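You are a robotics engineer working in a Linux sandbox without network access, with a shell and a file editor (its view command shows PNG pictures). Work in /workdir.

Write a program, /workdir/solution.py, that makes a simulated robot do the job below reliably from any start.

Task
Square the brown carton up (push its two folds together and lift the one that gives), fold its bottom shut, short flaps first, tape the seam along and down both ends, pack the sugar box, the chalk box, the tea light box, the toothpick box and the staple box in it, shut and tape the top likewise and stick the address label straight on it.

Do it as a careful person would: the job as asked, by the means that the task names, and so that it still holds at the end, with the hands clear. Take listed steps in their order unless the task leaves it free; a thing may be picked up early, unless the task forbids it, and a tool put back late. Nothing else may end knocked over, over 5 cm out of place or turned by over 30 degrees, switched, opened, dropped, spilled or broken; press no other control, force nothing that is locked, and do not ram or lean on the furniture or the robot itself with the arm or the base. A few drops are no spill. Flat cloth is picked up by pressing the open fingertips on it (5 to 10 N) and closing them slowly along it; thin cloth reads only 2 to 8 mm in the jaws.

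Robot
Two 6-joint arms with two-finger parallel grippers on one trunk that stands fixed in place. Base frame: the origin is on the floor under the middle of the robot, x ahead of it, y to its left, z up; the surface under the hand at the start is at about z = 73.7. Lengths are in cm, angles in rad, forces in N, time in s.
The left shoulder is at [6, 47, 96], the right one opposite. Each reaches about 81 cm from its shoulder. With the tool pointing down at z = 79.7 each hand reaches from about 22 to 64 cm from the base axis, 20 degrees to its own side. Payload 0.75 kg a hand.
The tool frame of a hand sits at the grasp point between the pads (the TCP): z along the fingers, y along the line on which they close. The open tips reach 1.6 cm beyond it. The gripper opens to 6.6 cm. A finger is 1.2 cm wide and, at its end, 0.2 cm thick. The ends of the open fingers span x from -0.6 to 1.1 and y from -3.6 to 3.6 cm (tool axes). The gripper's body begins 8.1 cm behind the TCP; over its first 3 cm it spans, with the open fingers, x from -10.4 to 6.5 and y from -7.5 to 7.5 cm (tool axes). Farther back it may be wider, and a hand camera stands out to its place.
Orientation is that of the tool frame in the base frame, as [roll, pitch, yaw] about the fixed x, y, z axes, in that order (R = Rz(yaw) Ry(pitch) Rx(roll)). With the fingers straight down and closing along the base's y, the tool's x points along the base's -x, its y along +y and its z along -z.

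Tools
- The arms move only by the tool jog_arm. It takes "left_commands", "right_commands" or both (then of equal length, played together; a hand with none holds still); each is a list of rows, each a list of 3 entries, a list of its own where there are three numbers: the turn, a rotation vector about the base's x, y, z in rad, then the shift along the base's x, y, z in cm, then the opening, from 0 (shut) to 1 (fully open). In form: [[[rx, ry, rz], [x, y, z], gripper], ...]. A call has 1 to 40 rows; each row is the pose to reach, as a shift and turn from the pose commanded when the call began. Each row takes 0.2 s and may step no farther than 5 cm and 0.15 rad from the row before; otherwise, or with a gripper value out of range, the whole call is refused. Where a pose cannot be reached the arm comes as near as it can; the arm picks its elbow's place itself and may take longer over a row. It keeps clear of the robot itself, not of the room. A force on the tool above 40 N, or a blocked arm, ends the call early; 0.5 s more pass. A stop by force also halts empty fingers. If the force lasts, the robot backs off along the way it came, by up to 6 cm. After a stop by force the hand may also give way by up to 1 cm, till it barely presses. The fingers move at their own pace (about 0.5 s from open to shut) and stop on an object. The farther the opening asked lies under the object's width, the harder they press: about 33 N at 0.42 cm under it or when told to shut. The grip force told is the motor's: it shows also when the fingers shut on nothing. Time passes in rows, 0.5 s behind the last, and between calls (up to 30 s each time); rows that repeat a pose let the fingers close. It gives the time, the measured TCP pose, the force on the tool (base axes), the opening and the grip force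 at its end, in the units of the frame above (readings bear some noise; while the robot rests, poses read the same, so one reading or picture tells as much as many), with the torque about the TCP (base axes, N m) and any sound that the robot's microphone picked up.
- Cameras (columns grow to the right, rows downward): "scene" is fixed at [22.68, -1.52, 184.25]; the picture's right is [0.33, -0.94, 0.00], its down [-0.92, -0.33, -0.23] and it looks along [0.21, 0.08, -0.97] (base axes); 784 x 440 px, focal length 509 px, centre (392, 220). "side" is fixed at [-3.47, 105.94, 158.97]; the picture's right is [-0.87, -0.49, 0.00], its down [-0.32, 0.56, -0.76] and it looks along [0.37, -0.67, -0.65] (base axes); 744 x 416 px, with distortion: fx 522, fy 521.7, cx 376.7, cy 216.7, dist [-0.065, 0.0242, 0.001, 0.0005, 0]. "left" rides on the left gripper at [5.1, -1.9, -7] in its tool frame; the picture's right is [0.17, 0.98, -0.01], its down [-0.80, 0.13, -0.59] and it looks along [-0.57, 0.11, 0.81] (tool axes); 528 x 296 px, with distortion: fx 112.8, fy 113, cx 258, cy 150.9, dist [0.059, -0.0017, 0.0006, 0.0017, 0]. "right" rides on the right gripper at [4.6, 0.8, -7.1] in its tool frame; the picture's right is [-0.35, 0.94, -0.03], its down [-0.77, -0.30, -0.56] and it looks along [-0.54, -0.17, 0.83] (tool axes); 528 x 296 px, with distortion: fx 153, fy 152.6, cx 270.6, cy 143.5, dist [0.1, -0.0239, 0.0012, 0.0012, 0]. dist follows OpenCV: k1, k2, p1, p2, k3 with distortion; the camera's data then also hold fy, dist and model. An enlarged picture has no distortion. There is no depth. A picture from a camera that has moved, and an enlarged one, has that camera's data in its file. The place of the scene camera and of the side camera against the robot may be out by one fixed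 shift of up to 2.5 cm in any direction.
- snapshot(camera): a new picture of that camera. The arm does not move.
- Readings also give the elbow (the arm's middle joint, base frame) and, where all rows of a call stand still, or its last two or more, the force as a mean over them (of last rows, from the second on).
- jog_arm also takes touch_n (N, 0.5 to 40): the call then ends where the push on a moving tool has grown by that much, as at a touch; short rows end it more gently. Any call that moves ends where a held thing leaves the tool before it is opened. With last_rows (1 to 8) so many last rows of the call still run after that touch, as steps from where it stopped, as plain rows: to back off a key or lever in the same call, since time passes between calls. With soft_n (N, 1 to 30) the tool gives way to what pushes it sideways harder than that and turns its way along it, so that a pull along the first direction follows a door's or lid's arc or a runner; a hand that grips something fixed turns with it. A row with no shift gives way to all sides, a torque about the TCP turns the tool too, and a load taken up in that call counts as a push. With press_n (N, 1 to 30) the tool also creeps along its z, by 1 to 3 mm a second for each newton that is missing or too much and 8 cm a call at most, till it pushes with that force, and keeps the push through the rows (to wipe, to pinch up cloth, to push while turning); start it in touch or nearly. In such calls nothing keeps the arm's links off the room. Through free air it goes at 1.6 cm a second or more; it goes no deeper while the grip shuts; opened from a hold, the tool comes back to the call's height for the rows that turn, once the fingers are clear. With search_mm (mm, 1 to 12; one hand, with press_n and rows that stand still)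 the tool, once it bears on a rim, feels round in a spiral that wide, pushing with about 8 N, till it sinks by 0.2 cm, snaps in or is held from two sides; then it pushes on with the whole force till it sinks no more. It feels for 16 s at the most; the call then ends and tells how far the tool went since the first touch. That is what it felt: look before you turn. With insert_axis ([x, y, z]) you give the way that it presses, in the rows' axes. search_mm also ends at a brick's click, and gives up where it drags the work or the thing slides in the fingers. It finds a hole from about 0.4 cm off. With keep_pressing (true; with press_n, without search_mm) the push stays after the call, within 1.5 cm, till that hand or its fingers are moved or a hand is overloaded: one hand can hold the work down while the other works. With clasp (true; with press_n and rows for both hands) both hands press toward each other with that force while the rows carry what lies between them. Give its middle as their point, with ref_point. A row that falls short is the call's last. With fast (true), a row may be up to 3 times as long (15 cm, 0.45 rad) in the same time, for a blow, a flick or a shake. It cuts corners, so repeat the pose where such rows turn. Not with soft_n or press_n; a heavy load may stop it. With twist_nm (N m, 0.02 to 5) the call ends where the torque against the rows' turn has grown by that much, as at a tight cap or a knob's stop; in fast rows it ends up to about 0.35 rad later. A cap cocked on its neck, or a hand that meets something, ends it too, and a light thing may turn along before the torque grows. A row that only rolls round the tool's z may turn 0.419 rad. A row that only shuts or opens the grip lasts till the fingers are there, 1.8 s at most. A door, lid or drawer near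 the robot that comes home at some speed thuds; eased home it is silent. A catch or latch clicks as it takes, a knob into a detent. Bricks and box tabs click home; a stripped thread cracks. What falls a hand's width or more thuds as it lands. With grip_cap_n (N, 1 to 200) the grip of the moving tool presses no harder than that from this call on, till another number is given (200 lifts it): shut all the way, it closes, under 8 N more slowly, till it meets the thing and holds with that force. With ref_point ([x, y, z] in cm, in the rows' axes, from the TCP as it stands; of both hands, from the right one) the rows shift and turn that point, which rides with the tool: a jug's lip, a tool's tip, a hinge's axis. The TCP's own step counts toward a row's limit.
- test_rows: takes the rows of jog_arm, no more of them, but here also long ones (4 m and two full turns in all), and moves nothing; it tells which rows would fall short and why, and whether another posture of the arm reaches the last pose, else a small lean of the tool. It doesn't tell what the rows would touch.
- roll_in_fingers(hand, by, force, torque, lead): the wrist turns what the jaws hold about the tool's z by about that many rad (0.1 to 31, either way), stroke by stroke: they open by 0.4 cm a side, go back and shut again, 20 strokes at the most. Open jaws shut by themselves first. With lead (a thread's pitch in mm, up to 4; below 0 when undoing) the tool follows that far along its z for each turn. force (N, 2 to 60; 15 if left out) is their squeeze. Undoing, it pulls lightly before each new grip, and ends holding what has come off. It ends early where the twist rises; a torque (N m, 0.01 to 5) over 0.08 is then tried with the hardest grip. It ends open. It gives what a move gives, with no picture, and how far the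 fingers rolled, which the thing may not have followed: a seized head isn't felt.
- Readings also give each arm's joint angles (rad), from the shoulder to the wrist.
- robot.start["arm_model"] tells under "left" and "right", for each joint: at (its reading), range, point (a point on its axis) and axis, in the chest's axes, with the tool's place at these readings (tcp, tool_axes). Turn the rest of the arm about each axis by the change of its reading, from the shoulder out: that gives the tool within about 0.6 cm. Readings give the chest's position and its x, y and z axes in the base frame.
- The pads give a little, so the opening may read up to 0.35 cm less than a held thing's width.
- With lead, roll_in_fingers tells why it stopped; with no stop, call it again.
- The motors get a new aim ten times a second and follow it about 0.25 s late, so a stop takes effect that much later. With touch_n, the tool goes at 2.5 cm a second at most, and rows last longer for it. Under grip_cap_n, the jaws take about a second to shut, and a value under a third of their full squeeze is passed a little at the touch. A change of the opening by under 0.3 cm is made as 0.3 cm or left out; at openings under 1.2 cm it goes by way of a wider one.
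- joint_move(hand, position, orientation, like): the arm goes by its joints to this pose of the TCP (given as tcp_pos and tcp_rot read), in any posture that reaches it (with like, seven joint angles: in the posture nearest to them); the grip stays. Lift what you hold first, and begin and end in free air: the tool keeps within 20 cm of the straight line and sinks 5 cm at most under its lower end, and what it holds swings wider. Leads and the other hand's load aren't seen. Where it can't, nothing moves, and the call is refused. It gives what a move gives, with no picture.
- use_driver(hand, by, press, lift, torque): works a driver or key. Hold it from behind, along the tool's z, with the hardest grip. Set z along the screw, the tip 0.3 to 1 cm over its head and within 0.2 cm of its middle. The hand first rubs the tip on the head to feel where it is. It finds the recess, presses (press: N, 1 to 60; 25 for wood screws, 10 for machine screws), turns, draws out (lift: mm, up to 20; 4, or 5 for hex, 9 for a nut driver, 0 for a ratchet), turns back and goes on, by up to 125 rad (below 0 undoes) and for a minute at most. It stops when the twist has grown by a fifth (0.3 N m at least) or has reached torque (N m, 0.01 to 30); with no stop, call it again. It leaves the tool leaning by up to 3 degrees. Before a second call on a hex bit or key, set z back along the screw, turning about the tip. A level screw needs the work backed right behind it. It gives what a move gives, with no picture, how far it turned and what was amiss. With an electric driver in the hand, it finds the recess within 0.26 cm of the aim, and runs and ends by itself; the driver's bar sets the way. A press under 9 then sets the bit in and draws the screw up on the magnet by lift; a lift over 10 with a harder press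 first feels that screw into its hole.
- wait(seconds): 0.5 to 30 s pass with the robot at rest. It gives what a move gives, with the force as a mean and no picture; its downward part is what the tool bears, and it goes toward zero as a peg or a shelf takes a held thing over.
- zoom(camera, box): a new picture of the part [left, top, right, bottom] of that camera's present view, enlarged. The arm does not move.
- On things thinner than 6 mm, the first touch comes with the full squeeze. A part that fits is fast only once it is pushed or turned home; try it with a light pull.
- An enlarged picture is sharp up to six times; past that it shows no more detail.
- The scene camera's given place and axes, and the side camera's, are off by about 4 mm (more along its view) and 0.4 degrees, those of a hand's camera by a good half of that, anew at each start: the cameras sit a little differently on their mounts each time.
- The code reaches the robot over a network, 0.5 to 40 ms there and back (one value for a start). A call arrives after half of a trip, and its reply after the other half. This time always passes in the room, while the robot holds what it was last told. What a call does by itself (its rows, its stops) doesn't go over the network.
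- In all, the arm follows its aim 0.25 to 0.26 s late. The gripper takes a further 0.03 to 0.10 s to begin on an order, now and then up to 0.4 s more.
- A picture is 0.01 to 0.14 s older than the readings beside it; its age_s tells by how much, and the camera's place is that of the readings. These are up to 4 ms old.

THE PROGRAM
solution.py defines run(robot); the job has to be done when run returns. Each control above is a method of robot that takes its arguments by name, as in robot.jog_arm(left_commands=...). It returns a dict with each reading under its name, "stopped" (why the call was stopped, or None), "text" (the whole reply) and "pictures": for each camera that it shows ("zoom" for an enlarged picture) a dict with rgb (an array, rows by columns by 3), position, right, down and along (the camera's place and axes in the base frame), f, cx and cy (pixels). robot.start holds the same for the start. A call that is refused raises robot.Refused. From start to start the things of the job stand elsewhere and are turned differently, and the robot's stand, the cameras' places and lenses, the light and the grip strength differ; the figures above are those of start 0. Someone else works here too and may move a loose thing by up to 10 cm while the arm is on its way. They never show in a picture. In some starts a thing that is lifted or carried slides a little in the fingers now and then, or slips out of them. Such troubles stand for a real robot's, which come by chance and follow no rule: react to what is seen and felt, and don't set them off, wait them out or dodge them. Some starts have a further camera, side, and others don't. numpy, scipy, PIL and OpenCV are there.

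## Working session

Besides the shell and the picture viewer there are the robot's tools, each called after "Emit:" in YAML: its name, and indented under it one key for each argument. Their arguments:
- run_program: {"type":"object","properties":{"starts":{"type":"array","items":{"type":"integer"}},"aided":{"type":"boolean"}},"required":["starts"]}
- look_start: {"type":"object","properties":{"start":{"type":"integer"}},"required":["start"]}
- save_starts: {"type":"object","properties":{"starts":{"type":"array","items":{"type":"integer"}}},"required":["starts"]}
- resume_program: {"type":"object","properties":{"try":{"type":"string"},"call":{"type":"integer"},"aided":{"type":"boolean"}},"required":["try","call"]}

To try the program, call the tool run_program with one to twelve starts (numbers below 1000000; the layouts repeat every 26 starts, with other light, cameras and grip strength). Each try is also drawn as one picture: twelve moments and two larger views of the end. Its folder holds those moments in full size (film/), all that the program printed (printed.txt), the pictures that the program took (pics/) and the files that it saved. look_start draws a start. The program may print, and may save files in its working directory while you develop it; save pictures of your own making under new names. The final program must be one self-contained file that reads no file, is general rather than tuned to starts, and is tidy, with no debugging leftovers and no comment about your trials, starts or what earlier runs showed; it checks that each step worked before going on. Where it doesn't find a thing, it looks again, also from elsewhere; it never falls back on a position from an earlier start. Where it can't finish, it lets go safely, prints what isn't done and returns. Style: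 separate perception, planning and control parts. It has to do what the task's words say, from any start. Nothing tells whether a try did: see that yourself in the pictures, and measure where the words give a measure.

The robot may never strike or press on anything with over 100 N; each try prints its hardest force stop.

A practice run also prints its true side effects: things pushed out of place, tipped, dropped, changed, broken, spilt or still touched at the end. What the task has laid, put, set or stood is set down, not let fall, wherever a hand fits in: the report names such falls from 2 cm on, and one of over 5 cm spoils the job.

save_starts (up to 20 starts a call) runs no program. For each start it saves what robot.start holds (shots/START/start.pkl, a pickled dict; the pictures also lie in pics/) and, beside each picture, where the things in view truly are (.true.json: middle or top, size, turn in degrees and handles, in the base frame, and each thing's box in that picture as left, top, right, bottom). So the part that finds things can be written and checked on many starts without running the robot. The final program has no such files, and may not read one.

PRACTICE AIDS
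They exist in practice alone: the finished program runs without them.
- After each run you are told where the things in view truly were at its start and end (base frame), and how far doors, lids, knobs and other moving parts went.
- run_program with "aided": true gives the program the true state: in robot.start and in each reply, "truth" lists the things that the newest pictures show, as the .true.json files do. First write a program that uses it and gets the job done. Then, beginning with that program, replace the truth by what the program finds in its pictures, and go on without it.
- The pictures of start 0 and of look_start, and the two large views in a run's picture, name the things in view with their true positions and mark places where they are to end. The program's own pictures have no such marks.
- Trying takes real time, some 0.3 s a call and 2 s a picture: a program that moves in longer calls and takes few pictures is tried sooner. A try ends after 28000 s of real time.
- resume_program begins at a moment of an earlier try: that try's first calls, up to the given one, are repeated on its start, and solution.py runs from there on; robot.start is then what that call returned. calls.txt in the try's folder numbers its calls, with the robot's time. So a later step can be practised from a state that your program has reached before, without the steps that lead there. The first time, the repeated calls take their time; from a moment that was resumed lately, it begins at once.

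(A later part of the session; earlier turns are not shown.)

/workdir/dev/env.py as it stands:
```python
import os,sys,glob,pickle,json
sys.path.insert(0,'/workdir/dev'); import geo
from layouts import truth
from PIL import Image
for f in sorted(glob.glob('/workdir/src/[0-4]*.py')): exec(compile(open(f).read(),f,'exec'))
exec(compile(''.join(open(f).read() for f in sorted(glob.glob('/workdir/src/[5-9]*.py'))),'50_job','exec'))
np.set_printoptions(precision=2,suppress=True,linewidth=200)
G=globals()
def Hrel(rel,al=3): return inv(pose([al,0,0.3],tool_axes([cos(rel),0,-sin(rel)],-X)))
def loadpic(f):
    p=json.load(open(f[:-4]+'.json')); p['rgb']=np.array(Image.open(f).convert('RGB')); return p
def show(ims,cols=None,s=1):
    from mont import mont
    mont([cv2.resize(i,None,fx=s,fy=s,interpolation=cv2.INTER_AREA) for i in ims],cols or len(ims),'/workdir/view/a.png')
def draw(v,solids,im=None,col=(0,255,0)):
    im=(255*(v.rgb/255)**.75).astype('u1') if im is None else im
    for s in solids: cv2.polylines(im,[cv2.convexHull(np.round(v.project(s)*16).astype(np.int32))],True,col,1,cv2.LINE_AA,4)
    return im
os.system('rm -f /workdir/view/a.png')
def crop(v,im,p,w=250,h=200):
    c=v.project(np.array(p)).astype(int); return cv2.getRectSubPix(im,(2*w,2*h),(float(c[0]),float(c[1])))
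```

```bash
cd /workdir && cat src/32_plan_tape.py src/52_job_tape.py
```

```text
GUN_GRIP, GUN_GAP, GUN_WEIGHT, GUN_BALANCE = np.array([4.3, 0.0, -0.4]), 4.8, 3.0, np.array([12.0, 1.0, 0.0])
TAPING_HOLD = pose([5.2, 0, 0], tool_axes([cos(100), 0, -sin(100)], -X))
ON_WALL, ON_LID = HALF_LENGTH + BOARD + ROLLER_RADIUS, LID + ROLLER_RADIUS


def gun_grip(angle, yaw=0, aside=0.0):
    """The tool's pose in the gun's frame, with the fingers at an angle to the way from the handle to the roller."""
    return pose(GUN_GRIP + 0.15 * aside * Y, rot(X, -7 * aside) @ rot(Z, yaw) @ tool_axes([cos(angle), 0, -sin(angle)], -X))


def gun_lift(work, gun, torque=LIFTING_TORQUE):
    """The right hand's path from the handle of the lying gun up to where the gun hangs free; None if it is out of reach."""
    def path(aside, angle, yaw):
        grip, hanging = gun @ gun_grip(angle, yaw, aside), raised(gun @ pose(3 * aside * Y) @ gun_grip(60, yaw), 12)
        return [grip, blend(grip, hanging, 0.5), hanging, raised(hanging, 14)]

    paths = [path(*how) for how in product((0, 1, -1, 1.8, -1.8), (80, 60), (0, 6, -6, 12, -12))]
    paths = [path for path in paths if reachable("right", path, (GUN_WEIGHT / 2, TIP)) and handy("right", path[0])
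             and reachable("right", path[-1:], gun_burden(gun_grip(25)), torque=torque)]
    return max(paths, key=lambda path: min(0.9, clearance(path[:3], GUN_GAP, work.solids("gun", "table"))), default=None)


def free_to_lift(work, gun, room=0.8, torque=10.2):
    """Whether the right hand has the room and the strength to take a gun that lies so."""
    path = gun_lift(work, gun, torque)
    return bool(path) and clearance(path, GUN_GAP, work.solids("gun", "table")) > room


def aloft(bearing, pitch):
    """The right hand high over the table, pitched up from pointing down toward its bracket's bearing."""
    return pose([42, -32, 106 + pitch / 9], rot(Z, bearing) @ rot(Y, -pitch) @ DOWN)


def rolling(y, z, lean, skew=0):
    """The gun in the carton's frame, its roller over the seam and its handle leaning toward +y."""
    return at([0, y, z], rot(Y, skew) @ rot(X, -lean) @ np.column_stack([-Z, -Y, -X]), ROLLER)


def rolled(*points):
    """Poses of the gun, in fine steps, through points that each give y, z, lean and skew."""
    steps = [np.linspace(a, b, int(abs(b[2] - a[2]) / 9) + 2)[1:] for a, b in zip(points, points[1:])]
    return [rolling(*point) for point in np.vstack([points[:1], *steps])]


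def first_leg(work, carton, hold, room):
    """Points up the end wall at which the tape begins, with the gun as square to it as may be; None if the hand lacks the room."""
    for lean, skew in product((-80, -66, -61), (0, 7, 14)):
        leg = [(-ON_WALL, 2.5 + up, max(-80, lean - 2.5 * up), skew) for up in (0, 1.8, 3.5)]
        guns = [carton @ pose(-back * Y) @ rolling(*point) for point in leg for back in (0, 1.8)]
        if apply(guns[0], GUN_ROLL)[:, 2].min() > work.table + 0.7 and reachable("right", [gun @ hold for gun in guns], gun_burden(hold)) \
                and clearance([gun @ hold for gun in guns], 2.0, work.solids("carton", "table", "gun"), gun_load(hold)) > room:
            return leg
    return None


def seam_hold(carton, up):
    """The open left hand with a fingertip on each long flap, near the seam's end."""
    def held(yaw, up):
        return carton @ at([0, 7.5, LID + up], rot(Z, yaw) @ tool_axes([0, -1, -1], -Z), [-0.6, 0, 1.6])

    return held(max((-22, -26, -30, -14, -6), key=lambda yaw: min(0.06, best_margin("left", [held(yaw, z) for z in (12, 5, 0)]))), up)


def wall_push(out, up=0.0):
    """The open left hand with its fingertips at the end wall."""
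    return at([0, HALF_LENGTH + BOARD + out, up + 1.5], tool_axes([0, -sin(28), -cos(28)], Z), [-0.6, 0, 1.6])


def lid_hold(carton, up, aside=5.8):
    """The shut left hand on the far long flap, leaning away from the seam and, the farther off the carton is, toward its shoulder."""
    slant = np.interp(np.linalg.norm((carton[:3, 3] - SHOULDER["left"])[:2]), [69, 75], [34, 48])
    R = rot(Y, 23 + slant / 2) @ tool_axes([0, -sin(slant), -cos(slant)], Z) @ rot(Z, 27)  # on edge: a flat fingertip cuts into the card
    return carton @ at([aside, 1 + aside, LID + up], R, [1.1, 0, 1.6])


def gun_burden(hold):
    return GUN_WEIGHT, apply(inv(hold), GUN_BALANCE)


def gun_load(hold):
    return [apply(inv(hold), lattice(GUN_BLOCKS, 3))]


def gun_spots(work, home, room=()):
    """Free places, the nearest to a home first, where the gun can lie and be taken again."""
    points, blocks = lattice(GUN_BLOCKS, 2.5), work.solids("gun", "table")
    options = sorted(product(range(-24, 19, 2), range(-36, 13, 2), range(-60, 61, 12)), key=lambda how: np.hypot(*how[:2]) + abs(how[2]) / 8)
    for x, y, turn in options:
        spot = pose([x, y, 0]) @ home @ GUN_MIDDLE @ place(0, 0, 0, turn) @ inv(GUN_MIDDLE)
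        if distance(apply(spot, points), blocks) > 0.8 and distance(apply(spot, points), work.carton + list(room)) > 1.5 \
                and work.bears(moved(spot, [GUN_ROLL, GUN_ROLLER])) and free_to_lift(work, spot) \
                and clearance(gun_lift(work, spot), GUN_GAP, work.carton) > 2.5:
            yield spot


def tearing_off(tool, carton):
    """The right hand's way up from the carton's second end and back over it, on which the outstretched arm need not rise."""
    wrist = apply(tool, -HAND_LENGTH * Z)
    path = [pose(wrist, rot(carton[:3, 1], -angle)) @ pose(-wrist) @ tool for angle in range(8, 41, 8)]
    return path + [swung("right", path[-1], -by * carton[:3, 1]) for by in (5, 10, 15)]


def last_leg(work, carton, hold, room, torque):
    """Points from over the seam's end round the edge and down the end wall; None if the hand lacks the room or the strength."""
    for skew, lean in product((4, 8, 12, 16), (96, 91, 86)):
        leg = [(11, ON_LID + 1.2, 14, 0), (13.6, 7.2, 60, skew), (ON_WALL + 1, 5, lean, skew), (ON_WALL, 5, lean, skew), (ON_WALL, 1.8, lean, skew)]
        path = [carton @ rolling(*point) @ hold for point in [(-1, ON_LID, 10, 0), *leg]]
        if clearance([raised(path[-1], -0.6)], 2.0, work.solids("carton", "gun"), gun_load(hold)) > room and reachable("right", path, gun_burden(hold), torque=torque):
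            return leg
    return None


def finishing_place(work, carton, hold):
    """The nearest place to which the carton can be pushed so that the gun reaches down its second end; None if there is none."""
    body, others = lattice([block(8, 11, LID)], 3), work.solids("carton", "table", "gun")
    goals = [carton @ pose(rot(Z, curve * far / 2) @ (-far * Y), rot(Z, curve * far)) for curve in (0, -0.3, 0.3, -0.6) for far in range(2, 25)]
    goals = [goal for goal in goals if distance(apply(goal, body), others) > 1.2 and clearance([lid_hold(goal, 0)], 0.0, others) > 1
             and reachable("left", [lid_hold(goal, 3), lid_hold(goal, -2, 2)])]
    return next((goal for torque, goal in product((10.2, 10.5, 10.8), goals) if last_leg(work, goal, hold, 1.5, torque)), None)


def starting_places(work, carton):
    """Places for the carton, the nearest first, at which the tape can be begun and from which it can be finished."""
    places = [place(x, y, carton[2, 3], yaw) for x, y, yaw in product((36.8, 38.5), (1, 3.3, 5.6, 8), (45, 40, 35, 52, 59))]
    for T in [carton] + sorted(places, key=lambda T: apart(T, carton)):
        if first_leg(work, T, TAPING_HOLD, 1.5 if T is carton else 2.5) and finishing_place(work, T, TAPING_HOLD) is not None:
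            yield T


def inward_lift(work, gun, path):
    """The lifting path with the gun nearly level and, as far as the table under it is free, slanting away from the table's edge."""
    points, blocks = apply(gun, lattice(GUN_BLOCKS, 2.5)), work.solids("gun", "table")
    drifts = sorted((far * rot(Z, bearing) @ X for far, bearing in product((14, 10, 6, 3), range(-75, 76, 15))), key=lambda drift: -drift[0])
    drifts = [drift for drift in drifts if all(distance(points + share * drift, blocks) > min(1.5, distance(points, blocks)) for share in (0.2, 0.5, 1))]
    for drift, tilt in product(drifts + [0 * X], (20, 0)):
        slanted = [pose(share * drift) @ T @ nudged(0, 0, 0, 0, tilt * min(1, 3 * share), 0) for T, share in zip(path, (0, 0.1, 0.4, 1))]
        steps = [blend(A, B, share) for A, B in zip(slanted, slanted[1:]) for share in (0.25, 0.5, 0.75, 1)]
        if reachable("right", steps, gun_burden(gun_grip(30)), 0.22) and clearance(slanted[1:], 2.0, blocks) > 1.5:
            return slanted
    return path


def gun_tracks(work, goal):
    """Free ways over the table, the straightest first, along which the gun can slide to a goal."""
    points, blocks, shares = lattice(GUN_BLOCKS, 2.5), work.solids("gun", "table"), np.linspace(0, 1, 13)
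    straight = [blend(work.gun @ GUN_MIDDLE, goal @ GUN_MIDDLE, share) @ inv(GUN_MIDDLE) for share in shares]
    for bulge in sorted(product(range(-12, 13, 4), range(-12, 13, 4), [0]), key=np.linalg.norm):
        track = [pose(np.multiply(bulge, 4 * share * (1 - share))) @ T for share, T in zip(shares, straight)]
        rooms = [distance(apply(T, points), blocks) for T in track]
        if min(rooms) > min(1.2, rooms[0], rooms[-1]) - 0.1 and work.bears([apply(track[6], GUN_HUB)]):
            yield track


def gun_slide(work, goal):
    """The path on which the right hand slides the gun to a goal, by its handle or by the boss on its hub; None if there is none."""
    holds = [gun_grip(angle, 0, aside) for aside, angle in product((0, 1, -1), (80, 60))]
    holds += [at(GUN_BOSS + (0.85 * sin(pitch) - 0.4) * Z, rot(Z, turn) @ rot(Y, -pitch) @ DOWN) for pitch, turn in product((0, 10, 20), range(0, 360, 30))]
    for track, hold in product(islice(gun_tracks(work, goal), 4), holds):
        path = [backed(track[0] @ hold, 7), *(T @ hold for T in track), backed(track[-1] @ hold, 7)]
        if reachable("right", path, margin=0.15) and clearance(path, GUN_GAP, work.solids("gun", "table")) > 0.6:
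            return path
    return None

    def holds_gun(self):
        return 1.6 < self.arms.opening("right") < 3.1

    def hold_gun(self, grip):
        """Notes the tool's pose in the frame of the gun that it holds."""
        self.gun_hold = grip
        self.arms.burden["right"], self.arms.contact["right"] = gun_burden(grip), apply(inv(grip), ROLLER)

    def locate_gun(self):
        self.look_over_table()
        self.work.gun = self.seek("tape gun", lambda view: find_gun(view, self.work.table))
        return self.work.gun

    def slide_gun(self, goals):
        """Slides the lying gun to the first of the goals to which its way is free. False if there is none."""
        arms = self.arms
        path = next(filter(None, (gun_slide(self.work, goal) for goal in islice(goals, 20))), None)
        if path:
            arms.gap["right"] = GUN_GAP
            self.travel(right=path)
            arms.settle("right")
            arms.go("right", path[1], speed=5)
            arms.go("right", gap=0, hold=4, grip_cap_n=15)
            arms.go("right", path[1:-1], speed=5, turn=15)
            arms.go("right", gap=GUN_GAP, hold=2)
            arms.go("right", path[-1], grip_cap_n=200)
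        return bool(path)

    def free_gun(self):
        """Slides the gun to where it can be lifted, if it lies hemmed in or too far off. True if it was slid."""
        work = self.work
        return not free_to_lift(work, work.gun, 0.2, LIFTING_TORQUE) and self.slide_gun(gun_spots(work, work.gun))

    def reach_for_gun(self):
        """Brings the right fingers down beside the gun's handle. Returns the path that lifts the gun, or None if it lies elsewhere."""
        arms, work = self.arms, self.work
        self.locate_gun()
        if self.free_gun():
            return None
        path = gun_lift(work, work.gun)
        check(path, "the tape gun is out of reach")
        arms.gap["right"] = GUN_GAP
        self.travel(right=[backed(path[0], 8), *path])
        arms.settle("right")
        seen = fit_lying_gun(self.sight.from_hand("right"), work.gun)
        if seen is None or apart(seen, work.gun) > 2:
            return None
        path = [pose((apply(seen, GUN_GRIP) - apply(work.gun, GUN_GRIP)) / 2) @ T for T in path]
        arms.go("right", [backed(path[0], 6), backed(path[0], 1.8)], speed=6)
        if arms.overshoot("right")[2] < 1:
            return path
        arms.go("right", backed(path[0], 8))
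        return None

    def lift_gun(self):
        arms = self.arms
        path = first(filter(None, (self.reach_for_gun() for _ in range(5))), "the tape gun is not where it was seen")
        arms.go("right", path[0], speed=6)
        arms.go("right", gap=0, hold=4, grip_cap_n=15)
        check(self.holds_gun(), "the tape gun's handle was missed")
        path = inward_lift(self.work, self.work.gun, path)
        self.work.gun, self.gun_seat = None, TAPING_HOLD
        self.hold_gun(TAPING_HOLD)
        arms.go("right", path[1:], speed=8)
        check(self.holds_gun(), "the tape gun has slipped out")

    def take_gun(self):
        """Lifts the tape gun and lets it swing in the fingers till it hangs across them."""
        self.lift_gun()
        self.travel(right=[aloft(25, 20)])
        self.travel(right=[aloft(25, 90), aloft(25, 140)])
        self.arms.go("right", aloft(25, 137), hold=3)
        self.arms.go("right", hold=2, grip_cap_n=200)

    def held_gun(self):
        return self.arms.pose("right") @ inv(self.gun_hold)

    def roller(self):
        return apply(inv(self.carton) @ self.held_gun(), ROLLER)

    def see_held_gun(self):
        """Finds how the gun sits in the fingers now."""
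        check(self.holds_gun(), "the tape gun has slipped out")
        hold = fit_held_gun(self.sight.look(moved(self.held_gun(), GUN_BLOCKS)), self.arms.pose("right"), self.gun_seat)
        if hold is not None:
            self.hold_gun(hold)

    def taping(self, *points):
        return [self.carton @ gun @ self.gun_hold for gun in rolled(*points)]

    def roll(self, *points, push=0 * Z, speed=8):
        """Moves the gun through the points. True if tape was heard to come off the roll."""
        self.arms.go("right", self.taping(*points), push=self.carton[:3, :3] @ push, speed=speed, turn=20)
        return "rip" in self.arms.heard()

    def roll_along(self, start, end):
        self.roll((start, ON_LID + 0.8, 10, 0), speed=3)
        self.stick([(y, ON_LID, 10, 0) for y in np.linspace(start, end, 4)], -Z, 8)

    def tape_first_half(self):
        """Holds the long flaps shut and tapes up the first end and along to the middle of the seam."""
        arms, carton, leg = self.arms, self.carton, first_leg(self.work, self.carton, self.gun_hold, 1.0)
        check(leg, "the tape gun has no room at the carton's first end")
        above = (-17, 14, -35, leg[0][3])
        arms.gap["left"] = FULL_OPENING
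        self.travel(left=[seam_hold(carton, 10), seam_hold(carton, 0)], right=self.taping(above, leg[0]))
        arms.go("left", seam_hold(carton, 2), push=-8 * Z, speed=6)
        arms.go("left", seam_hold(carton, -0.4), push=-18 * Z, speed=3)
        self.roll(above, np.add(leg[0], [-2.5, 3, 0, 0]))
        self.see_carton(SHUT)
        self.see_held_gun()
        check(travel_time(self.gun_hold, TAPING_HOLD, 2.2, 20) < 1, "the tape gun has slid in the fingers")
        self.gun_seat = pose(self.gun_hold[:3, 3], TAPING_HOLD[:3, :3])
        self.roll(np.add(leg[0], [-1.5, 0.3, 0, 0]))
        top = self.stick(leg + [np.add(leg[-1], [0, up, -2.5 * up, 0]) for up in (1, 2, 3)], Y, 5, 3)
        self.roll(np.add(top, [-0.8, -0.5, 0, 0]), speed=3)
        self.roll(np.add(top, [-0.8, 0, 0, 0]), (-ON_WALL - 0.5, 7, -30, 0), (-8.5, ON_LID + 1.2, 10, 0))
        self.see_held_gun()
        self.roll_along(-8.5, -0.5)

    def tape_second_half(self):
        """Brings the carton to where the gun reaches its second end, tapes on and down that end, and tears the tape off."""
        arms, middle, leg = self.arms, self.roller()[1] + 1, None
        self.roll((middle - 1, ON_LID + 1.8, 10, 0))
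        arms.go("left", seam_hold(self.carton, 1.5), push=0 * Z, speed=6)
        arms.go("left", pose(8 * self.carton[:3, 1]) @ seam_hold(self.carton, 12))
        self.travel(left=[self.carton @ wall_push(7, 14), self.carton @ wall_push(0), lid_hold(self.carton, 0)])
        for _ in range(3):
            if leg is None:
                goal = finishing_place(self.work, self.carton, self.gun_hold)
                check(goal is not None, "there is no place where the tape gun reaches the carton's second end")
                self.push_carton(goal)
                leg = last_leg(self.work, self.carton, self.gun_hold, 0.8, HOLDING_TORQUE)
        check(leg, "the carton could not be pushed into the tape gun's reach")
        self.press_lid(5.8)
        self.roll_along(middle, 9.8)
        arms.go("left", lid_hold(self.carton, 2), push=0 * Z, speed=6)
        arms.shift("left", self.carton[:3, :3] @ [3, -4, 1])
        self.roll(*leg[:3])
        self.press_lid(2)
        self.see_held_gun()
        self.roll(leg[2])
        self.stick([*np.linspace(*leg[3:], 3), np.add(leg[-1], [0, -0.6, 0, 0])], -Y, 5, 1)
        with suppress(FellShort):
            self.roll(np.add(leg[-1], [1, 0.6, 0, 0]), speed=4)
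        arms.go("left", lid_hold(self.carton, 2, 2), push=0 * Z, speed=6)
        arms.go("left", lid_hold(self.carton, 20, 12))
        self.park("left")
        arms.go("right", tearing_off(arms.aim["right"], self.carton), speed=8)
        arms.draw_in("right")

    def stick(self, points, inward, force, spare=0):
        """Feeds the roller in till it bears and the tape takes, and rolls it through the points.

        So many last points are spare, for when no tape has run till then. Returns the point where the roller ends.
        """
        def pressed(point):
            return np.add(point, [*(depth * inward[1:]), 0, 0])

        arms, way = self.arms, self.carton[:3, :3] @ inward
        depth, taken, heard = -0.7, False, []
        while True:
            check(depth < 3, "the tape gun's roller found no hold")
            taken |= self.roll(pressed(points[0]), push=force * inward, speed=3) or arms.force("right") @ way < -9
            slack = arms.overshoot("right") @ way
            depth += max(0.3, slack)
            if slack < (0.3 if taken else -1.2):
                break
        needed = len(points) - spare - 2
        for start, end in zip(points, points[1:]):
            heard.append(self.roll(pressed(start), pressed(end), push=1.1 * force * inward, speed=2.5))
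            depth += np.clip(arms.overshoot("right") @ way, 0, 0.7) + 0.3 * (not heard[-1])
            if len(heard) > needed and sum(heard) >= needed:
                return end
        raise Halt("the tape did not stick")

    def press_lid(self, aside):
        self.arms.go("left", [lid_hold(self.carton, up, aside) for up in (3, 0)], push=0 * Z, speed=8)
        self.arms.go("left", push=-18 * Z)
        self.arms.bear("left", 15)

    def lay_gun(self, room):
        """Lays the gun that hangs from the fingers on the table, near its home but outside some room."""
        spot = first(gun_spots(self.work, self.gun_home, room), "there is no free place for the tape gun")
        arms, path = self.arms, gun_lift(self.work, spot)[::-1]
        self.hold_gun(gun_grip(25))
        self.travel(right=path, load=gun_load(self.gun_hold))
        arms.go("right", path[1], speed=8)
        arms.burden["right"], arms.contact["right"] = (0.0, TIP), TIP
        with suppress(Halt):
            arms.go("right", [path[2], raised(path[3], 0.4)], speed=6, grip_cap_n=12)
        if arms.overshoot("right")[2] > 0.8:
            arms.go("right", raised(arms.pose("right"), 0.3), speed=4)
        self.work.gun, self.gun_hold = spot, None
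        arms.go("right", gap=GUN_GAP, hold=3)
        arms.go("right", backed(arms.aim["right"], 8), grip_cap_n=200)
        self.park()

    def move_gun(self, room=()):
        self.lift_gun()
        self.lay_gun(room)

    def put_gun(self, room=()):
        self.travel(right=[aloft(25, 90)])
        self.travel(right=[aloft(25, 20)])
        self.lay_gun(room)

    def lay_down(self):
        """Lifts the carton between the fingertips, off its middle, so that it swings over, and lays it on a long wall."""
        arms, ground, goal = self.arms, raised(self.carton, -self.foot), pose([42, 0, self.work.table])

        def pivots(*steps):
            return both(lambda hand: [pivoting(hand, blend(ground, goal, share), x, z, out, pitch[hand]) for share, x, z, out in steps])

        def clasp(share):
            return both(lambda hand: -3.5 * SIDE[hand] * blend(ground, goal, share)[:3, 1])

        pitch = both(lambda hand: pivoting_pitch(hand, ground))
        arms.gap.update(both(lambda _: 0.0))
        self.travel(**pivots((0, -5, 22, 3), (0, -5, 11, 0), (1, 0, 13, 0)))
        self.see_carton(SHUT)
        ground = raised(self.carton, -self.foot)
        arms.move(**pivots((0, -5, 22, 3), (0, -5, 11, 2.5)))
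        arms.settle(*HANDS)
        arms.move(**pivots((0, -5, 11, -0.4)), push=clasp(0), speed=3, hold=1)
        arms.move(**pivots((0, -4, 14, -0.4), (0, -2, 17, -0.4), (0, -2, 19, -0.4)), speed=4, hold=3)
        for share in (0.5, 1):
            arms.move(**pivots(*((s, 2 * s - 2, 19, -0.4) for s in (share - 0.25, share))), push=clasp(share), speed=6)
        arms.move(**pivots((1, 0, 12.9, -0.4)), speed=4, hold=1)
        arms.move(**pivots((1, 0, 12.9, 3)), push=both(lambda _: 0 * Z), speed=4)
        arms.move(**pivots((1, 0, 22, 4)))
        self.see_tube(goal @ pose(1.65 * X), False)
        self.foot = LID + BOARD / 2

    def see_tube(self, guess, bottom_open=True):
        """Finds the carton that lies on a long wall, and checks that it is square."""
        def tube(shear):
            return moved(raised(lying(pose()), HALF_WIDTH * (cos(shear) - 1)), carton_panels(lower=bottom_open, shear=shear))

        self.work.carton = moved(guess, tube(0))
        self.park()
        found = self.find_carton(guess, tube, [10])
        check(found and abs(found[1][0]) < 20, "the carton does not lie square")
        self.tube = found[0]

    def push_carton(self, goal):
        """Pushes the carton by its end wall, with the gun going along over it."""
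        arms, shift = self.arms, goal @ inv(self.carton)
        arms.gap["left"] = FULL_OPENING
        self.travel(left=[self.carton @ wall_push(3, 12), self.carton @ wall_push(0), goal @ wall_push(0), lid_hold(goal, 0)])
        arms.go("left", [self.carton @ wall_push(1.5), self.carton @ wall_push(0)], speed=8)
        arms.move(**both(lambda hand: shift @ arms.aim[hand]), push={"left": -2 * goal[:3, 1]}, speed=4)
        arms.go("left", goal @ wall_push(1.5), push=0 * Z)
        arms.go("left", goal @ wall_push(3, 12), gap=0)
        self.carton = goal
        self.see_carton(SHUT)

    def tape_seam(self):
        self.see_carton(FOLDED)
        start = first(starting_places(self.work, self.carton), "there is no place where the carton can be taped")
        if start is not self.carton:
            self.slide_carton(start, FOLDED)
        self.take_gun()
        self.tape_first_half()
        self.tape_second_half()
        self.travel(right=[aloft(25, 90)])
        self.see_carton(SHUT)
```

```bash
cd /workdir && cat src/30_plan.py
```

```text
DOWN = tool_axes(-Z, X)
TUCKED = np.array([-0.35, 1.7])  # shoulder and elbow with the hand held high and near
LIFTING_TORQUE, HOLDING_TORQUE, SINKING_TORQUE = 10.5, 11.0, 11.3  # N m at the shoulder


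class Workplace:
    """What is known of the things on the table."""

    def __init__(self):
        self.table, self.top, self.sign, self.feeder, self.carton = None, None, [], [], []
        self.boxes, self.gun, self.label = {}, None, None

    def solids(self, *without):
        if self.table is None:
            return [PLATFORM, block((15, 100), 90, (60, 83))]
        parts = {name: [apply(T, box_corners(name))] for name, T in self.boxes.items()}
        parts.update(table=[block((15, 100), 90, (self.table - 5, self.table))], platform=[PLATFORM, *ARM_MOUNTS], sign=self.sign,
                     feeder=self.feeder, carton=self.carton, gun=[] if self.gun is None else moved(self.gun, GUN_BLOCKS))
        return [solid for name, solids in parts.items() if name not in without for solid in solids]

    def bears(self, solids):
        return not (outline_mask(solids) > self.top).any()


def lattice(solids, spacing=1.8):
    """Points that fill six-sided solids."""
    points = []
    for solid in solids:
        grid = solid.reshape(2, 2, 2, 3)
        for axis in range(3):
            a, b = np.moveaxis(grid, axis, 0)
            grid = np.linspace(a, b, int(np.linalg.norm(b - a, axis=-1).max() / spacing) + 2, axis=axis)
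        points.append(grid.reshape(-1, 3))
    return np.vstack(points)


def distance(points, blocks):
    """The least distance from points to blocks, below zero inside of them."""
    least = np.inf
    for corners in blocks:
        edges = corners[[4, 2, 1]] - corners[0]
        out = np.abs((points - corners.mean(axis=0)) @ unit(edges).T) - np.linalg.norm(edges, axis=1) / 2
        least = min(least, np.min(np.linalg.norm(np.maximum(out, 0), axis=1) + np.minimum(out.max(axis=1), 0)))
    return least


@lru_cache(maxsize=None)
def hand_points(gap):
    return lattice(hand_solids(gap))


def clearance(poses, gap, blocks, load=()):
    points = np.vstack([hand_points(gap), *load])
    return distance(np.vstack([apply(T, points) for T in poses]), blocks)


def off_platform(T, gap, pivot):
    """A pose tilted about a point of the tool or shifted, if need be, till the hand is clear of the robot's platform."""
    options = (option for step in range(13) for option in (at(apply(T, pivot), rot(Y, step) @ T[:3, :3], pivot), pose(0.14 * step * X) @ T))
    return next((T for T in options if clearance([T], gap, [PLATFORM]) > 0.55), T)


def reachable(hand, poses, burden=(0.0, TIP), margin=0.08, torque=LIFTING_TORQUE):
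    return best_margin(hand, poses) > margin and all(shoulder_torque(hand, inverse(hand, T), burden) < torque for T in poses)


def handy(hand, T):
    """Whether a pose is well within reach."""
    return reachable(hand, [T]) and inverse(hand, T)[2] > 0.6


def first(options, missing):
    for option in options:
        return option
    raise Halt(missing)


def joint_steps(hand, corners):
    """Postures, a row's step apart, along straight lines through the joints' space."""
    steps, legs = [corners[0]], []
    for a, b in zip(corners, corners[1:]):
        if a[4] * b[4] < 0:  # the other joints rest while the wrist passes through straight
            straight, bend = a + (b - a) * a[4] / (a[4] - b[4]), 0.15 * np.sign(a[4]) * np.eye(6)[4]
            legs += [(a, straight + bend), (straight + bend, straight - bend)]
            a = straight - bend
        legs.append((a, b))
    for a, b in legs:
        eighths = [forward(hand, q)[0] for q in np.linspace(a, b, 9)]
        rows = max(np.abs(b - a).max() / 0.16, 8 * max(travel_time(A, B, 20, 32) for A, B in zip(eighths, eighths[1:])) / 0.2)
        steps += list(np.linspace(a, b, int(np.ceil(rows)) + 1)[1:])
    return steps


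def route(hand, start, path, gap, blocks, load=()):
    """Postures that lead clear of the blocks to the beginning of a path, in a posture that can follow it."""
    if best_margin(hand, path) == -np.inf:
        raise Halt(f"the {hand} hand cannot reach {path[-1][:3, 3].round()}")
    goal = max(postures(hand, path[0]), key=lambda q: joint_margins(hand, path, q).clip(max=0.15).sum() + 0.01 * (q[4] * start[4] > 0))
    ways = []
    for tuck in (0, 0.12, 0.25, 0.5, 1):
        steps = joint_steps(hand, [start, *(np.r_[q[0], q[1:3] + tuck * (TUCKED - q[1:3]), q[3:]] for q in (start, goal)), goal])
        poses = [forward(hand, q)[0] for q in steps]
        rooms = [clearance([T], gap, blocks, load) for T in poses]
        needs = [min(4, *(rooms[end] - 0.3 + 0.25 * apart(T, poses[end]) for end in (0, -1))) for T in poses]
        ways.append((min(np.subtract(rooms, needs)), steps))
        if ways[-1][0] >= 0:
            break
    return max(ways, key=lambda way: way[0])[1]


def way_out(hand, T, gap, blocks):
    """A short path back along the fingers and up into free air."""
    paths = [[backed(T, back), raised(backed(T, back), up)] for up, back in product((2, 7, 12, 17), (5, 2, 0))]
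    paths = [path for path in paths if best_margin(hand, path) > -0.03 and clearance(path, gap, [PLATFORM]) > 0]
    return max(paths, key=lambda path: min(2, clearance(path[1:], gap, blocks)), default=[T])


def parked(hand):
    return at([10, SIDE[hand] * 76, 106], tool_axes(-Z, SIDE[hand] * Y))


def viewpoints(hand, target, blocks, count=8):
    """Poses, as unlike one another as may be, from which a hand's camera sees a target."""
    options = []
    for bearing, tilt, span, roll in product(range(0, 360, 45), (22, 48), (17, 28), range(0, 360, 45)):
        R = rot(Z, bearing) @ rot(Y, tilt) @ DOWN @ rot(Z, roll)
        T = pose(target - span * R[:, 2], R @ rot(Y, 12))
        q = inverse(hand, T)
        if q is not None and joint_margins(hand, [T], q).min() > 0.25 and np.abs(q[3:]).max() < 2 and clearance([T], FULL_OPENING, blocks) > 6:
            options.append((q * [3, 2, 2, 1, 1.5, 0.5], T))
    chosen = [first(options, f"the {hand} hand has no view of the carton")]
    while len(chosen) < count:
        chosen.append(max(options, key=lambda option: min(np.linalg.norm(option[0] - q) for q, _ in chosen)))
    return [T for _, T in sorted(chosen, key=lambda option: option[0][5])]


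def backed(T, by):
    return T @ pose(-by * Z)


def raised(T, by):
    return pose(by * Z) @ T


def box_grip(name, along, depth, pitch, roll=0):
    """The tool's pose in a box's frame, holding it across its width."""
    height = BOXES[name][0][2]
    tips = max(height - depth, 0.55 + 3.3 * abs(sin(roll)) + 0.85 * abs(sin(pitch)))
    return at([along, 0, tips - height / 2], rot(X, roll) @ rot(Y, -pitch) @ DOWN)


def box_grasps(work, name, box, pitches=(0, 15, -15, 30, -30, 42, 52), along=0.0):
    """The ways, best first, in which the left hand can take a box: the tool's pose, and that in the held box's frame."""
    _, width, height = BOXES[name][0]
    for roll, pitch, depth in product((0, 7, -7, 14, -14, 20, -20), pitches, (2.1, 1.4)):
        if (3.3 + width / 2) * abs(sin(roll)) < height - 1.3:
            poses = [box @ place(0, 0, 0, flip) @ box_grip(name, along, depth, pitch, roll) for flip in (0, 180)]
            for T in sorted(poses, key=lambda T: T[:3, 0] @ (T[:3, 3] - SHOULDER["left"])):
                path = [backed(T, 6), T, raised(T, 5)]
                if reachable("left", path) and clearance(path[:2], FULL_OPENING, work.solids(name)) > 0.3 \
                        and clearance(path, FULL_OPENING, [PLATFORM]) > 1.3:
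                    yield T, box_grip(name, along, depth, pitch)


def needed_room(flat):
    """Where the carton and the hands on it need the table free."""
    return [apply(flat, block((-6, 6), (17, 29.5), (0, 10))), apply(pose(flat[2, 3] * Z), block((18, 55), (-20, 17), (0, 10)))]


def free_spot(work, name, hold, room):
    """The nearest place out of the way where a held box can be set down and later be taken from straight above."""
    box, corners, others = work.boxes[name], box_corners(name), work.solids(name, "table")
    finger_room = [apply(T, block(2.5, 5.2, 2)) for other, T in work.boxes.items() if other != name]
    spots = sorted(product(range(27, 62, 2), range(21, 70, 2)), key=lambda spot: np.linalg.norm(spot - box[:2, 3]))
    points = lattice([corners])
    for (reach, spacing), (x, y), turn in product(((52, 3), (52, 1.2), (60, 1.2)), spots, (0, 30, -30, 60, -60, 90, -90)):
        outward = np.array([x, y]) - SHOULDER["left"][:2]
        spot = place(x, y, box[2, 3], heading(outward) + turn)
        if np.linalg.norm(outward) < reach and np.hypot(x - BENCH[0], y - BENCH[1]) > 24 \
                and all(distance(apply(spot, points), solids) > gap for solids, gap in ((room, 1), (others, spacing), (finger_room, 0))) \
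                and work.bears([apply(spot, corners + 1.5 * np.sign(corners))]) \
                and reachable("left", [spot @ hold, backed(spot @ hold, 6)]) and clearance([spot @ hold], FULL_OPENING, others) > 1:
            return spot
    raise Halt(f"there is no free place for the {name}")


def hooking(pitch):
    """A slanting hand with its fingertips just behind and below an edge."""
    return at([0.9 * np.tan(np.radians(pitch + 16)) + 0.3, 0, -0.9], rot(Y, -pitch) @ DOWN, [1.1, 0, 1.6])


def raking(work, name):
    """A path on which the left fingers reach over a box that lies too far off and draw it nearer."""
    box, (length, width, height) = work.boxes[name], BOXES[name][0]
    outward = heading(box[:3, 3] - SHOULDER["left"])
    sides = sorted(range(0, 360, 90), key=lambda side: abs(wrap(heading(box[:3, 0]) + side - outward)))[:2]
    for margin, side, pitch in product((0.03, 0.0, -0.06), sides, range(20, 60, 5)):
        edge = box @ place(0, 0, height / 2, side) @ pose((width if side % 180 else length) / 2 * X)
        nearer = -unit(edge[:3, 0] + 0.5 * rot(Z, outward) @ X)
        path = [pose(far * nearer + up * Z) @ edge @ hooking(pitch - 1.3 * far) for far, up in ((0, 4), (0, 0), (3, 0), (6, 0), (9, 0), (8, 6))]
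        if reachable("left", path, margin=margin, torque=SINKING_TORQUE) and clearance(path[:2], 3.0, work.solids(name, "table")) > 0.3:
            return path
    raise Halt(f"the {name} is out of reach")


def dragging(work, name):
    """A path on which the shut left fingers press on a box that lies too near the platform and drag it away."""
    box, others = work.boxes[name], work.solids(name, "table")
    top, points = box[:3, 3] + [-0.6, 0, BOXES[name][0][2] / 2], lattice([apply(box, box_corners(name))])
    ways = [rot(Z, bearing) @ X for bearing in sorted(range(-60, 61, 15), key=abs)]
    way = max(ways, key=lambda way: min(1.5, *(distance(points + far * way, others) for far in (3, 6))))
    paths = ([at(top + far * way + up * Z, rot(Y, lean) @ DOWN) for far, up in ((0, 4), (0, 0.3), (6, 0.3), (6, 6))] for lean in (10, 20, 30))
    return first((path for path in paths if reachable("left", path) and clearance(path, 0.0, others) > 1.3), f"the {name} is out of reach")


FOLD_FINGER = {"left": TIP, "right": TIP - 3.3 * Y}
FOLD_GAP = {"left": 0.0, "right": FULL_OPENING}


def fold_arc(flat, angle):
    """How far the upper wall has come when the carton is open by an angle."""
    return 2 * HALF_WIDTH * ((1 - cos(angle)) * flat[:3, 1] + sin(angle) * Z)


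def centring(flat):
    """The shift that brings the opened carton between the arms."""
    return -np.clip(flat[1, 3] + 7, 0, 12) * flat[:3, 1]


def on_fold(hand, flat, start, angle):
    """The pose of a hand that began at start on its fold, with the carton opened by an angle."""
    late = np.clip((angle - 30) / 60, 0, 1)
    by = min(late, 0.25) * Z if hand == "left" else fold_arc(flat, angle) - 0.52 * Z
    turn = rot(flat[:3, 0], -SIDE[hand] * 16 * min(1, 1.5 * late))
    return at(apply(start, FOLD_FINGER[hand]) + by + late * centring(flat), turn @ start[:3, :3], FOLD_FINGER[hand])


def on_upper_wall(flat):
    """The left hand on the middle of the square carton's upper wall."""
    poses = (flat @ at([0, 8.3, 2 * (HALF_WIDTH + BOARD)], rot(X, -35) @ rot(Y, -pitch) @ DOWN) for pitch in range(0, 51, 5))
    return first((T for T in poses if handy("left", raised(T, 2))), "the opened carton is out of reach")


def beside_fold(hand, flat):
    """The pose of a hand with its fingertip on the table at its fold of the flat carton."""
    lean = -27 if hand == "left" else 15
    poses = (flat @ at(SIDE[hand] * 17.3 * Y, rot(X, lean) @ rot(Y, -pitch) @ DOWN, FOLD_FINGER[hand]) for pitch in sorted(range(-20, 51, 5), key=abs))
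    return first((T for T in poses if all(handy(hand, on_fold(hand, flat, T, angle)) for angle in (2, 45, 90))),
                 f"the carton's {hand} fold is out of reach")


def swung(hand, T, by, held=TIP):
    """A pose turned about the arm's first joint alone, which keeps its height, till a point of the tool has gone so far that way."""
    angle = by @ by / (np.cross(Z, apply(T, held) - SHOULDER[hand]) @ by)
    return pose(SHOULDER[hand], rz(angle)) @ pose(-SHOULDER[hand]) @ T


def off_fold(hand, flat, start):
    """The pose from which a hand comes to its fold: by a swing of the arm, unless the fold lies along that."""
    away = SIDE[hand] * 1.6 * flat[:3, 1]
    swing = swung(hand, start, away, FOLD_FINGER[hand])
    return swing if apart(swing, start) < 4 else pose(away) @ start


def strongest_push(left, right):
    """The force between two fingertips at which a soft first joint gives so far that the robot would take the arm to be blocked."""
    levers = np.cross(Z, [left - SHOULDER["left"], right - SHOULDER["right"]])
    give = np.minimum(0.118, 6.9 / np.linalg.norm(levers, axis=1))
    return np.min(100 * JOINT_STIFFNESS[0] * give / np.abs(levers @ unit(left - right)))


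def fold_starts(flat, gun, room=0.5):
    """Both hands' poses at places on the folds where they can push hard and keep clear of the tape gun; None if it is in the way."""
    places = sorted(product((0, -1.6, 1.6, -3.1, 3.1), repeat=2), key=lambda along: abs(along[0] - along[1]) + abs(sum(along)) / 4)
    forces = [strongest_push(*apply(flat, [[left, 17.8, 0], [right, -17.8, 0]])) for left, right in places]
    for (left, right), force in zip(places, forces):
        if force > min(18, max(forces) - 0.5):
            start = beside_fold("right", flat @ pose(right * X))
            path = [raised(off_fold("right", flat, start), up) for up in (0, 3, 6)] + [start, raised(start, 3)]
            if clearance(path, FULL_OPENING, moved(gun, GUN_BLOCKS)) > room:
                return {"left": beside_fold("left", flat @ pose(left * X)), "right": start}
    return None


BENCH, TOP_BENCH = (36.8, 1.0, 45.0), (38.2, 0.5, 48.0)  # x, y and yaw at which both hands can work on the upright carton


def lying(ground, foot=0.0, turned=0, up=0.0):
    """The carton's frame over its place on the table, as it is turned from lying on a long wall to standing."""
    return ground @ pose(((HALF_WIDTH + BOARD) * cos(turned) + foot * sin(turned) + up) * Z, rot(Y, turned - 90))


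def flap_grip(hand, pitch, splay=0.0, along=3.0):
    """A hand holding its short flap, in the carton's frame."""
    s = SIDE[hand]
    return pose([0, s * HALF_LENGTH, SHORT_HINGE], rot(X, -s * splay)) @ at([along, s * BOARD / 2, 4.8], rot(Y, pitch) @ DOWN)


def upending(hand, tube, middle, foot):
    """A hand's path to its short flap of the lying carton, and on till the carton stands over the middle place."""
    for splay in (0, 8, 15, 22):
        turning = [lying(blend(tube, middle, share), foot, 90 * share, 2) @ flap_grip(hand, 38, splay + (15 - splay) * share)
                   for share in np.linspace(0, 1, 7)]
        grip = raised(turning[0], -2)
        approach = [raised(backed(grip, 6), 3), backed(grip, 6), grip]
        if reachable(hand, approach + turning, margin=0.05):
            return approach, turning + [raised(turning[-1], -1.5)]
    raise Halt(f"the lying carton is out of the {hand} hand's reach")


def short_flap_push(hand, angle):
    s, radius = SIDE[hand], np.interp(angle, [25, 70], [5.4, 5.0])
    R = rot(Y, np.interp(angle, [40, 100], [-18, 0])) @ rot(X, -s * np.interp(angle, [0, 40, 90, 135], [12, 20, 20, 6]))
    return at(apply(pose([0, s * HALF_LENGTH, SHORT_HINGE], rot(X, s * angle)), [0, s * BOARD, radius]),
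              R @ tool_axes(-Z, [cos(35), s * sin(35), 0]))


def spanning(x, up):
    """The open right hand with a fingertip on each short flap."""
    return at([x, 0.95, 3.3 + up], rot(Y, np.interp(up, [3, 8], [0, -15])) @ rot(X, 16) @ DOWN)


def far_flap_grip(tilt, angle, back=0.0, up=0.0):
    """The left hand holding the far long flap by its end. As the flap comes down, a tilt keeps the wrist over the platform."""
    corner = pose([BOARD / 2, 7.8, 5.8], rot(Z, np.interp(angle, [0, 30, 75], [6, 0, -tilt * (1 + back / 4)])))
    return pose([HALF_WIDTH, 0, LONG_HINGE + up], rot(Y, -angle)) @ corner @ at(back * Y, tool_axes([0, -cos(15), -sin(15)], -Z))


def near_flap_push(angle):
    lean, radius = np.interp(angle, [-70, -18, 10, 65], [42, 18, 18, 35]), np.interp(angle, [-76, -56], [9.5, 5.6])
    R = rot(Z, -45) @ tool_axes([0, sin(lean), -cos(lean)], -Z)
    return at(apply(pose([-HALF_WIDTH, 8.5, LONG_HINGE], rot(Y, angle)), [-BOARD / 2, 0, radius]), R, [-0.6, -3.3 * np.sign(R[0, 1]), 1.6])


def pivoting(hand, ground, x, z, out, pitch=14, lean=30):
    """A shut hand with its fingertips at an end wall of the carton, which stands over a place on the table."""
    s = SIDE[hand]
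    return ground @ at([x, s * (HALF_LENGTH + BOARD + 0.2 + out), z], rot(Y, -pitch) @ rot(X, -s * lean) @ DOWN)


def pivoting_pitch(hand, ground):
    """The least pitch with which a hand reaches well down along its end wall."""
    return max((14, 22, 30, 38), key=lambda pitch: min(0.15, best_margin(hand, [pivoting(hand, ground, -5, z, 3, pitch) for z in (22, 16, 11)])))


def bench_room(table):
    """Where the carton is turned over."""
    return [block((18, 55), (-17, 17), (table, table + 10))]


def sliding(work, hand, carton, goal, heights=(-1, 2.5)):
    """A hand's path down to its end wall, in eight steps along with the carton to the goal, and up again."""
    def path(z, pitch, lean):
        steps = [(0, 11, 4), (0, z, 2), *((share, z, -0.4) for share in np.linspace(0, 1, 9)), (1, z, 2), (1, 11, 4)]
        return [pivoting(hand, blend(carton, goal, share), 0, z, out, pitch, lean) for share, z, out in steps]

    paths = (path(z, pitch, lean) for z, lean, pitch in product(heights, (38, 28, 18), (10, 0, 20, 30, -15, 40, 50)))
    return first((path for path in paths if reachable(hand, path) and clearance(path, 0.0, work.solids("carton")) > 1
                  and clearance(path[:2], 0.0, work.carton) > 1), f"the {hand} hand cannot get at the carton's end")
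```

```bash
cd /workdir && cat src/58_job_run.py; cat dev/ckload.py; ls runs/128_start19 | tail -22 | tr '\n' ' '
```

```text
    def square_up(self):
        def attempt():
            self.open_carton(next(heights))
            self.overbend()

        heights = cycle((0.78, 0.92, 0.65))
        self.persist(attempt, self.survey, 6)

    def stand_up(self):
        self.persist(self.upend, lambda: self.see_tube(self.tube, self.foot > LID + 1))
        self.persist(self.turn_to_bench, lambda: self.see_carton(OPEN))

    def fold_flaps(self, splay):
        self.far_flap = 0
        self.persist(lambda: self.fold_short_flaps(splay), lambda: self.see_carton((0, 40, -splay, 40)))
        self.persist(lambda: self.fold_long_flaps(splay), lambda: self.see_carton((self.far_flap, 80, -splay / 2, 80)))

    def shut_bottom(self):
        self.stand_up()
        self.fold_flaps(0)

    def tape_bottom(self):
        self.persist(self.tape_seam)
        self.put_gun(bench_room(self.work.table))

    def fill(self):
        self.persist(self.lay_down, lambda: self.see_carton(SHUT))
        self.stand_up()
        self.persist(self.splay_near_flap, lambda: self.see_carton((0, 0, -SPLAY / 2, 0)))
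        self.centre_carton((0, 0, -SPLAY, 0))
        self.pack()

    def shut_top(self):
        self.see_carton((0, 0, -SPLAY, 0))
        self.fold_flaps(SPLAY)

    def tape_top(self):
        self.persist(self.tape_seam)
        goal = place(*LABEL_BENCH[:2], self.carton[2, 3], LABEL_BENCH[2])
        self.put_gun(label_room(self.work, self.carton, goal))
        self.see_carton(SHUT)
        self.persist(lambda: self.slide_carton(goal, SHUT), lambda: self.see_carton(SHUT))

    def return_gun(self):
        """Brings the gun back to where it was at the start, unless it lies there."""
        for _ in range(5):
            if travel_time(self.locate_gun() @ GUN_MIDDLE, self.gun_home @ GUN_MIDDLE, 2.5, 12) < 1:
                return
            self.persist(lambda: self.slide_gun([self.gun_home]) or self.free_gun() or self.move_gun(), self.locate_gun)
        raise Halt("the tape gun is not back in its place")


STEPS = {"find the things": Job.calibrate, "square the carton up": Job.square_up, "fold the bottom shut": Job.shut_bottom,
         "tape the bottom": Job.tape_bottom, "pack the boxes": Job.fill, "fold the top shut": Job.shut_top,
         "tape the top": Job.tape_top, "stick the label on": Job.stick_label, "put the tape gun back": Job.return_gun}


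def run(robot):
    job, undone = Job(robot), list(STEPS)
    try:
        while undone:
            STEPS[undone[0]](job)
            undone.pop(0)
        print("The carton is packed, taped and labelled.")
    except Halt as failure:
        job.let_go()
        if job.gun_home is not None:
            with suppress(Halt):
                job.return_gun()
                undone.pop()
        print(f"Stopped: {failure}. Not done: {', '.join(undone) or 'nothing'}.")
exec(open('/workdir/dev/env.py').read())
def ckload(run,n):
    d=pickle.load(open(glob.glob('/workdir/runs/%s*/ck_%d.pkl'%(run,n))[0],'rb'))
    j=Job.__new__(Job); j.__dict__.update(d[0]); j.work=Workplace(); j.work.__dict__.update(d[4]); return j
def pview(run,n=None):
    f=sorted(glob.glob('/workdir/runs/%s*/p%s.pkl'%(run,'*' if n is None else '%04d'%n)))[-1]; d=pickle.load(open(f,'rb')); v=View(*d[:3]); v.d=d
    return v.hide(d[6]) if d[2] is not None else v
v0238_carton.png v0256_gun.png v0269_carton.png v0281_carton.png v0294_carton.png v0306_carton.png v0319_carton.png v0326_carton.png v0347_carton.png v0374_carton.png v0391_carton.png v0418_carton.png v0439_carton.png v0462_carton.png v0479_carton.png v0492_carton.png v0503_carton.png v0528_carton.png v0529_carton.png v0540_carton.png v0550_carton.png v0560_carton.png 
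```

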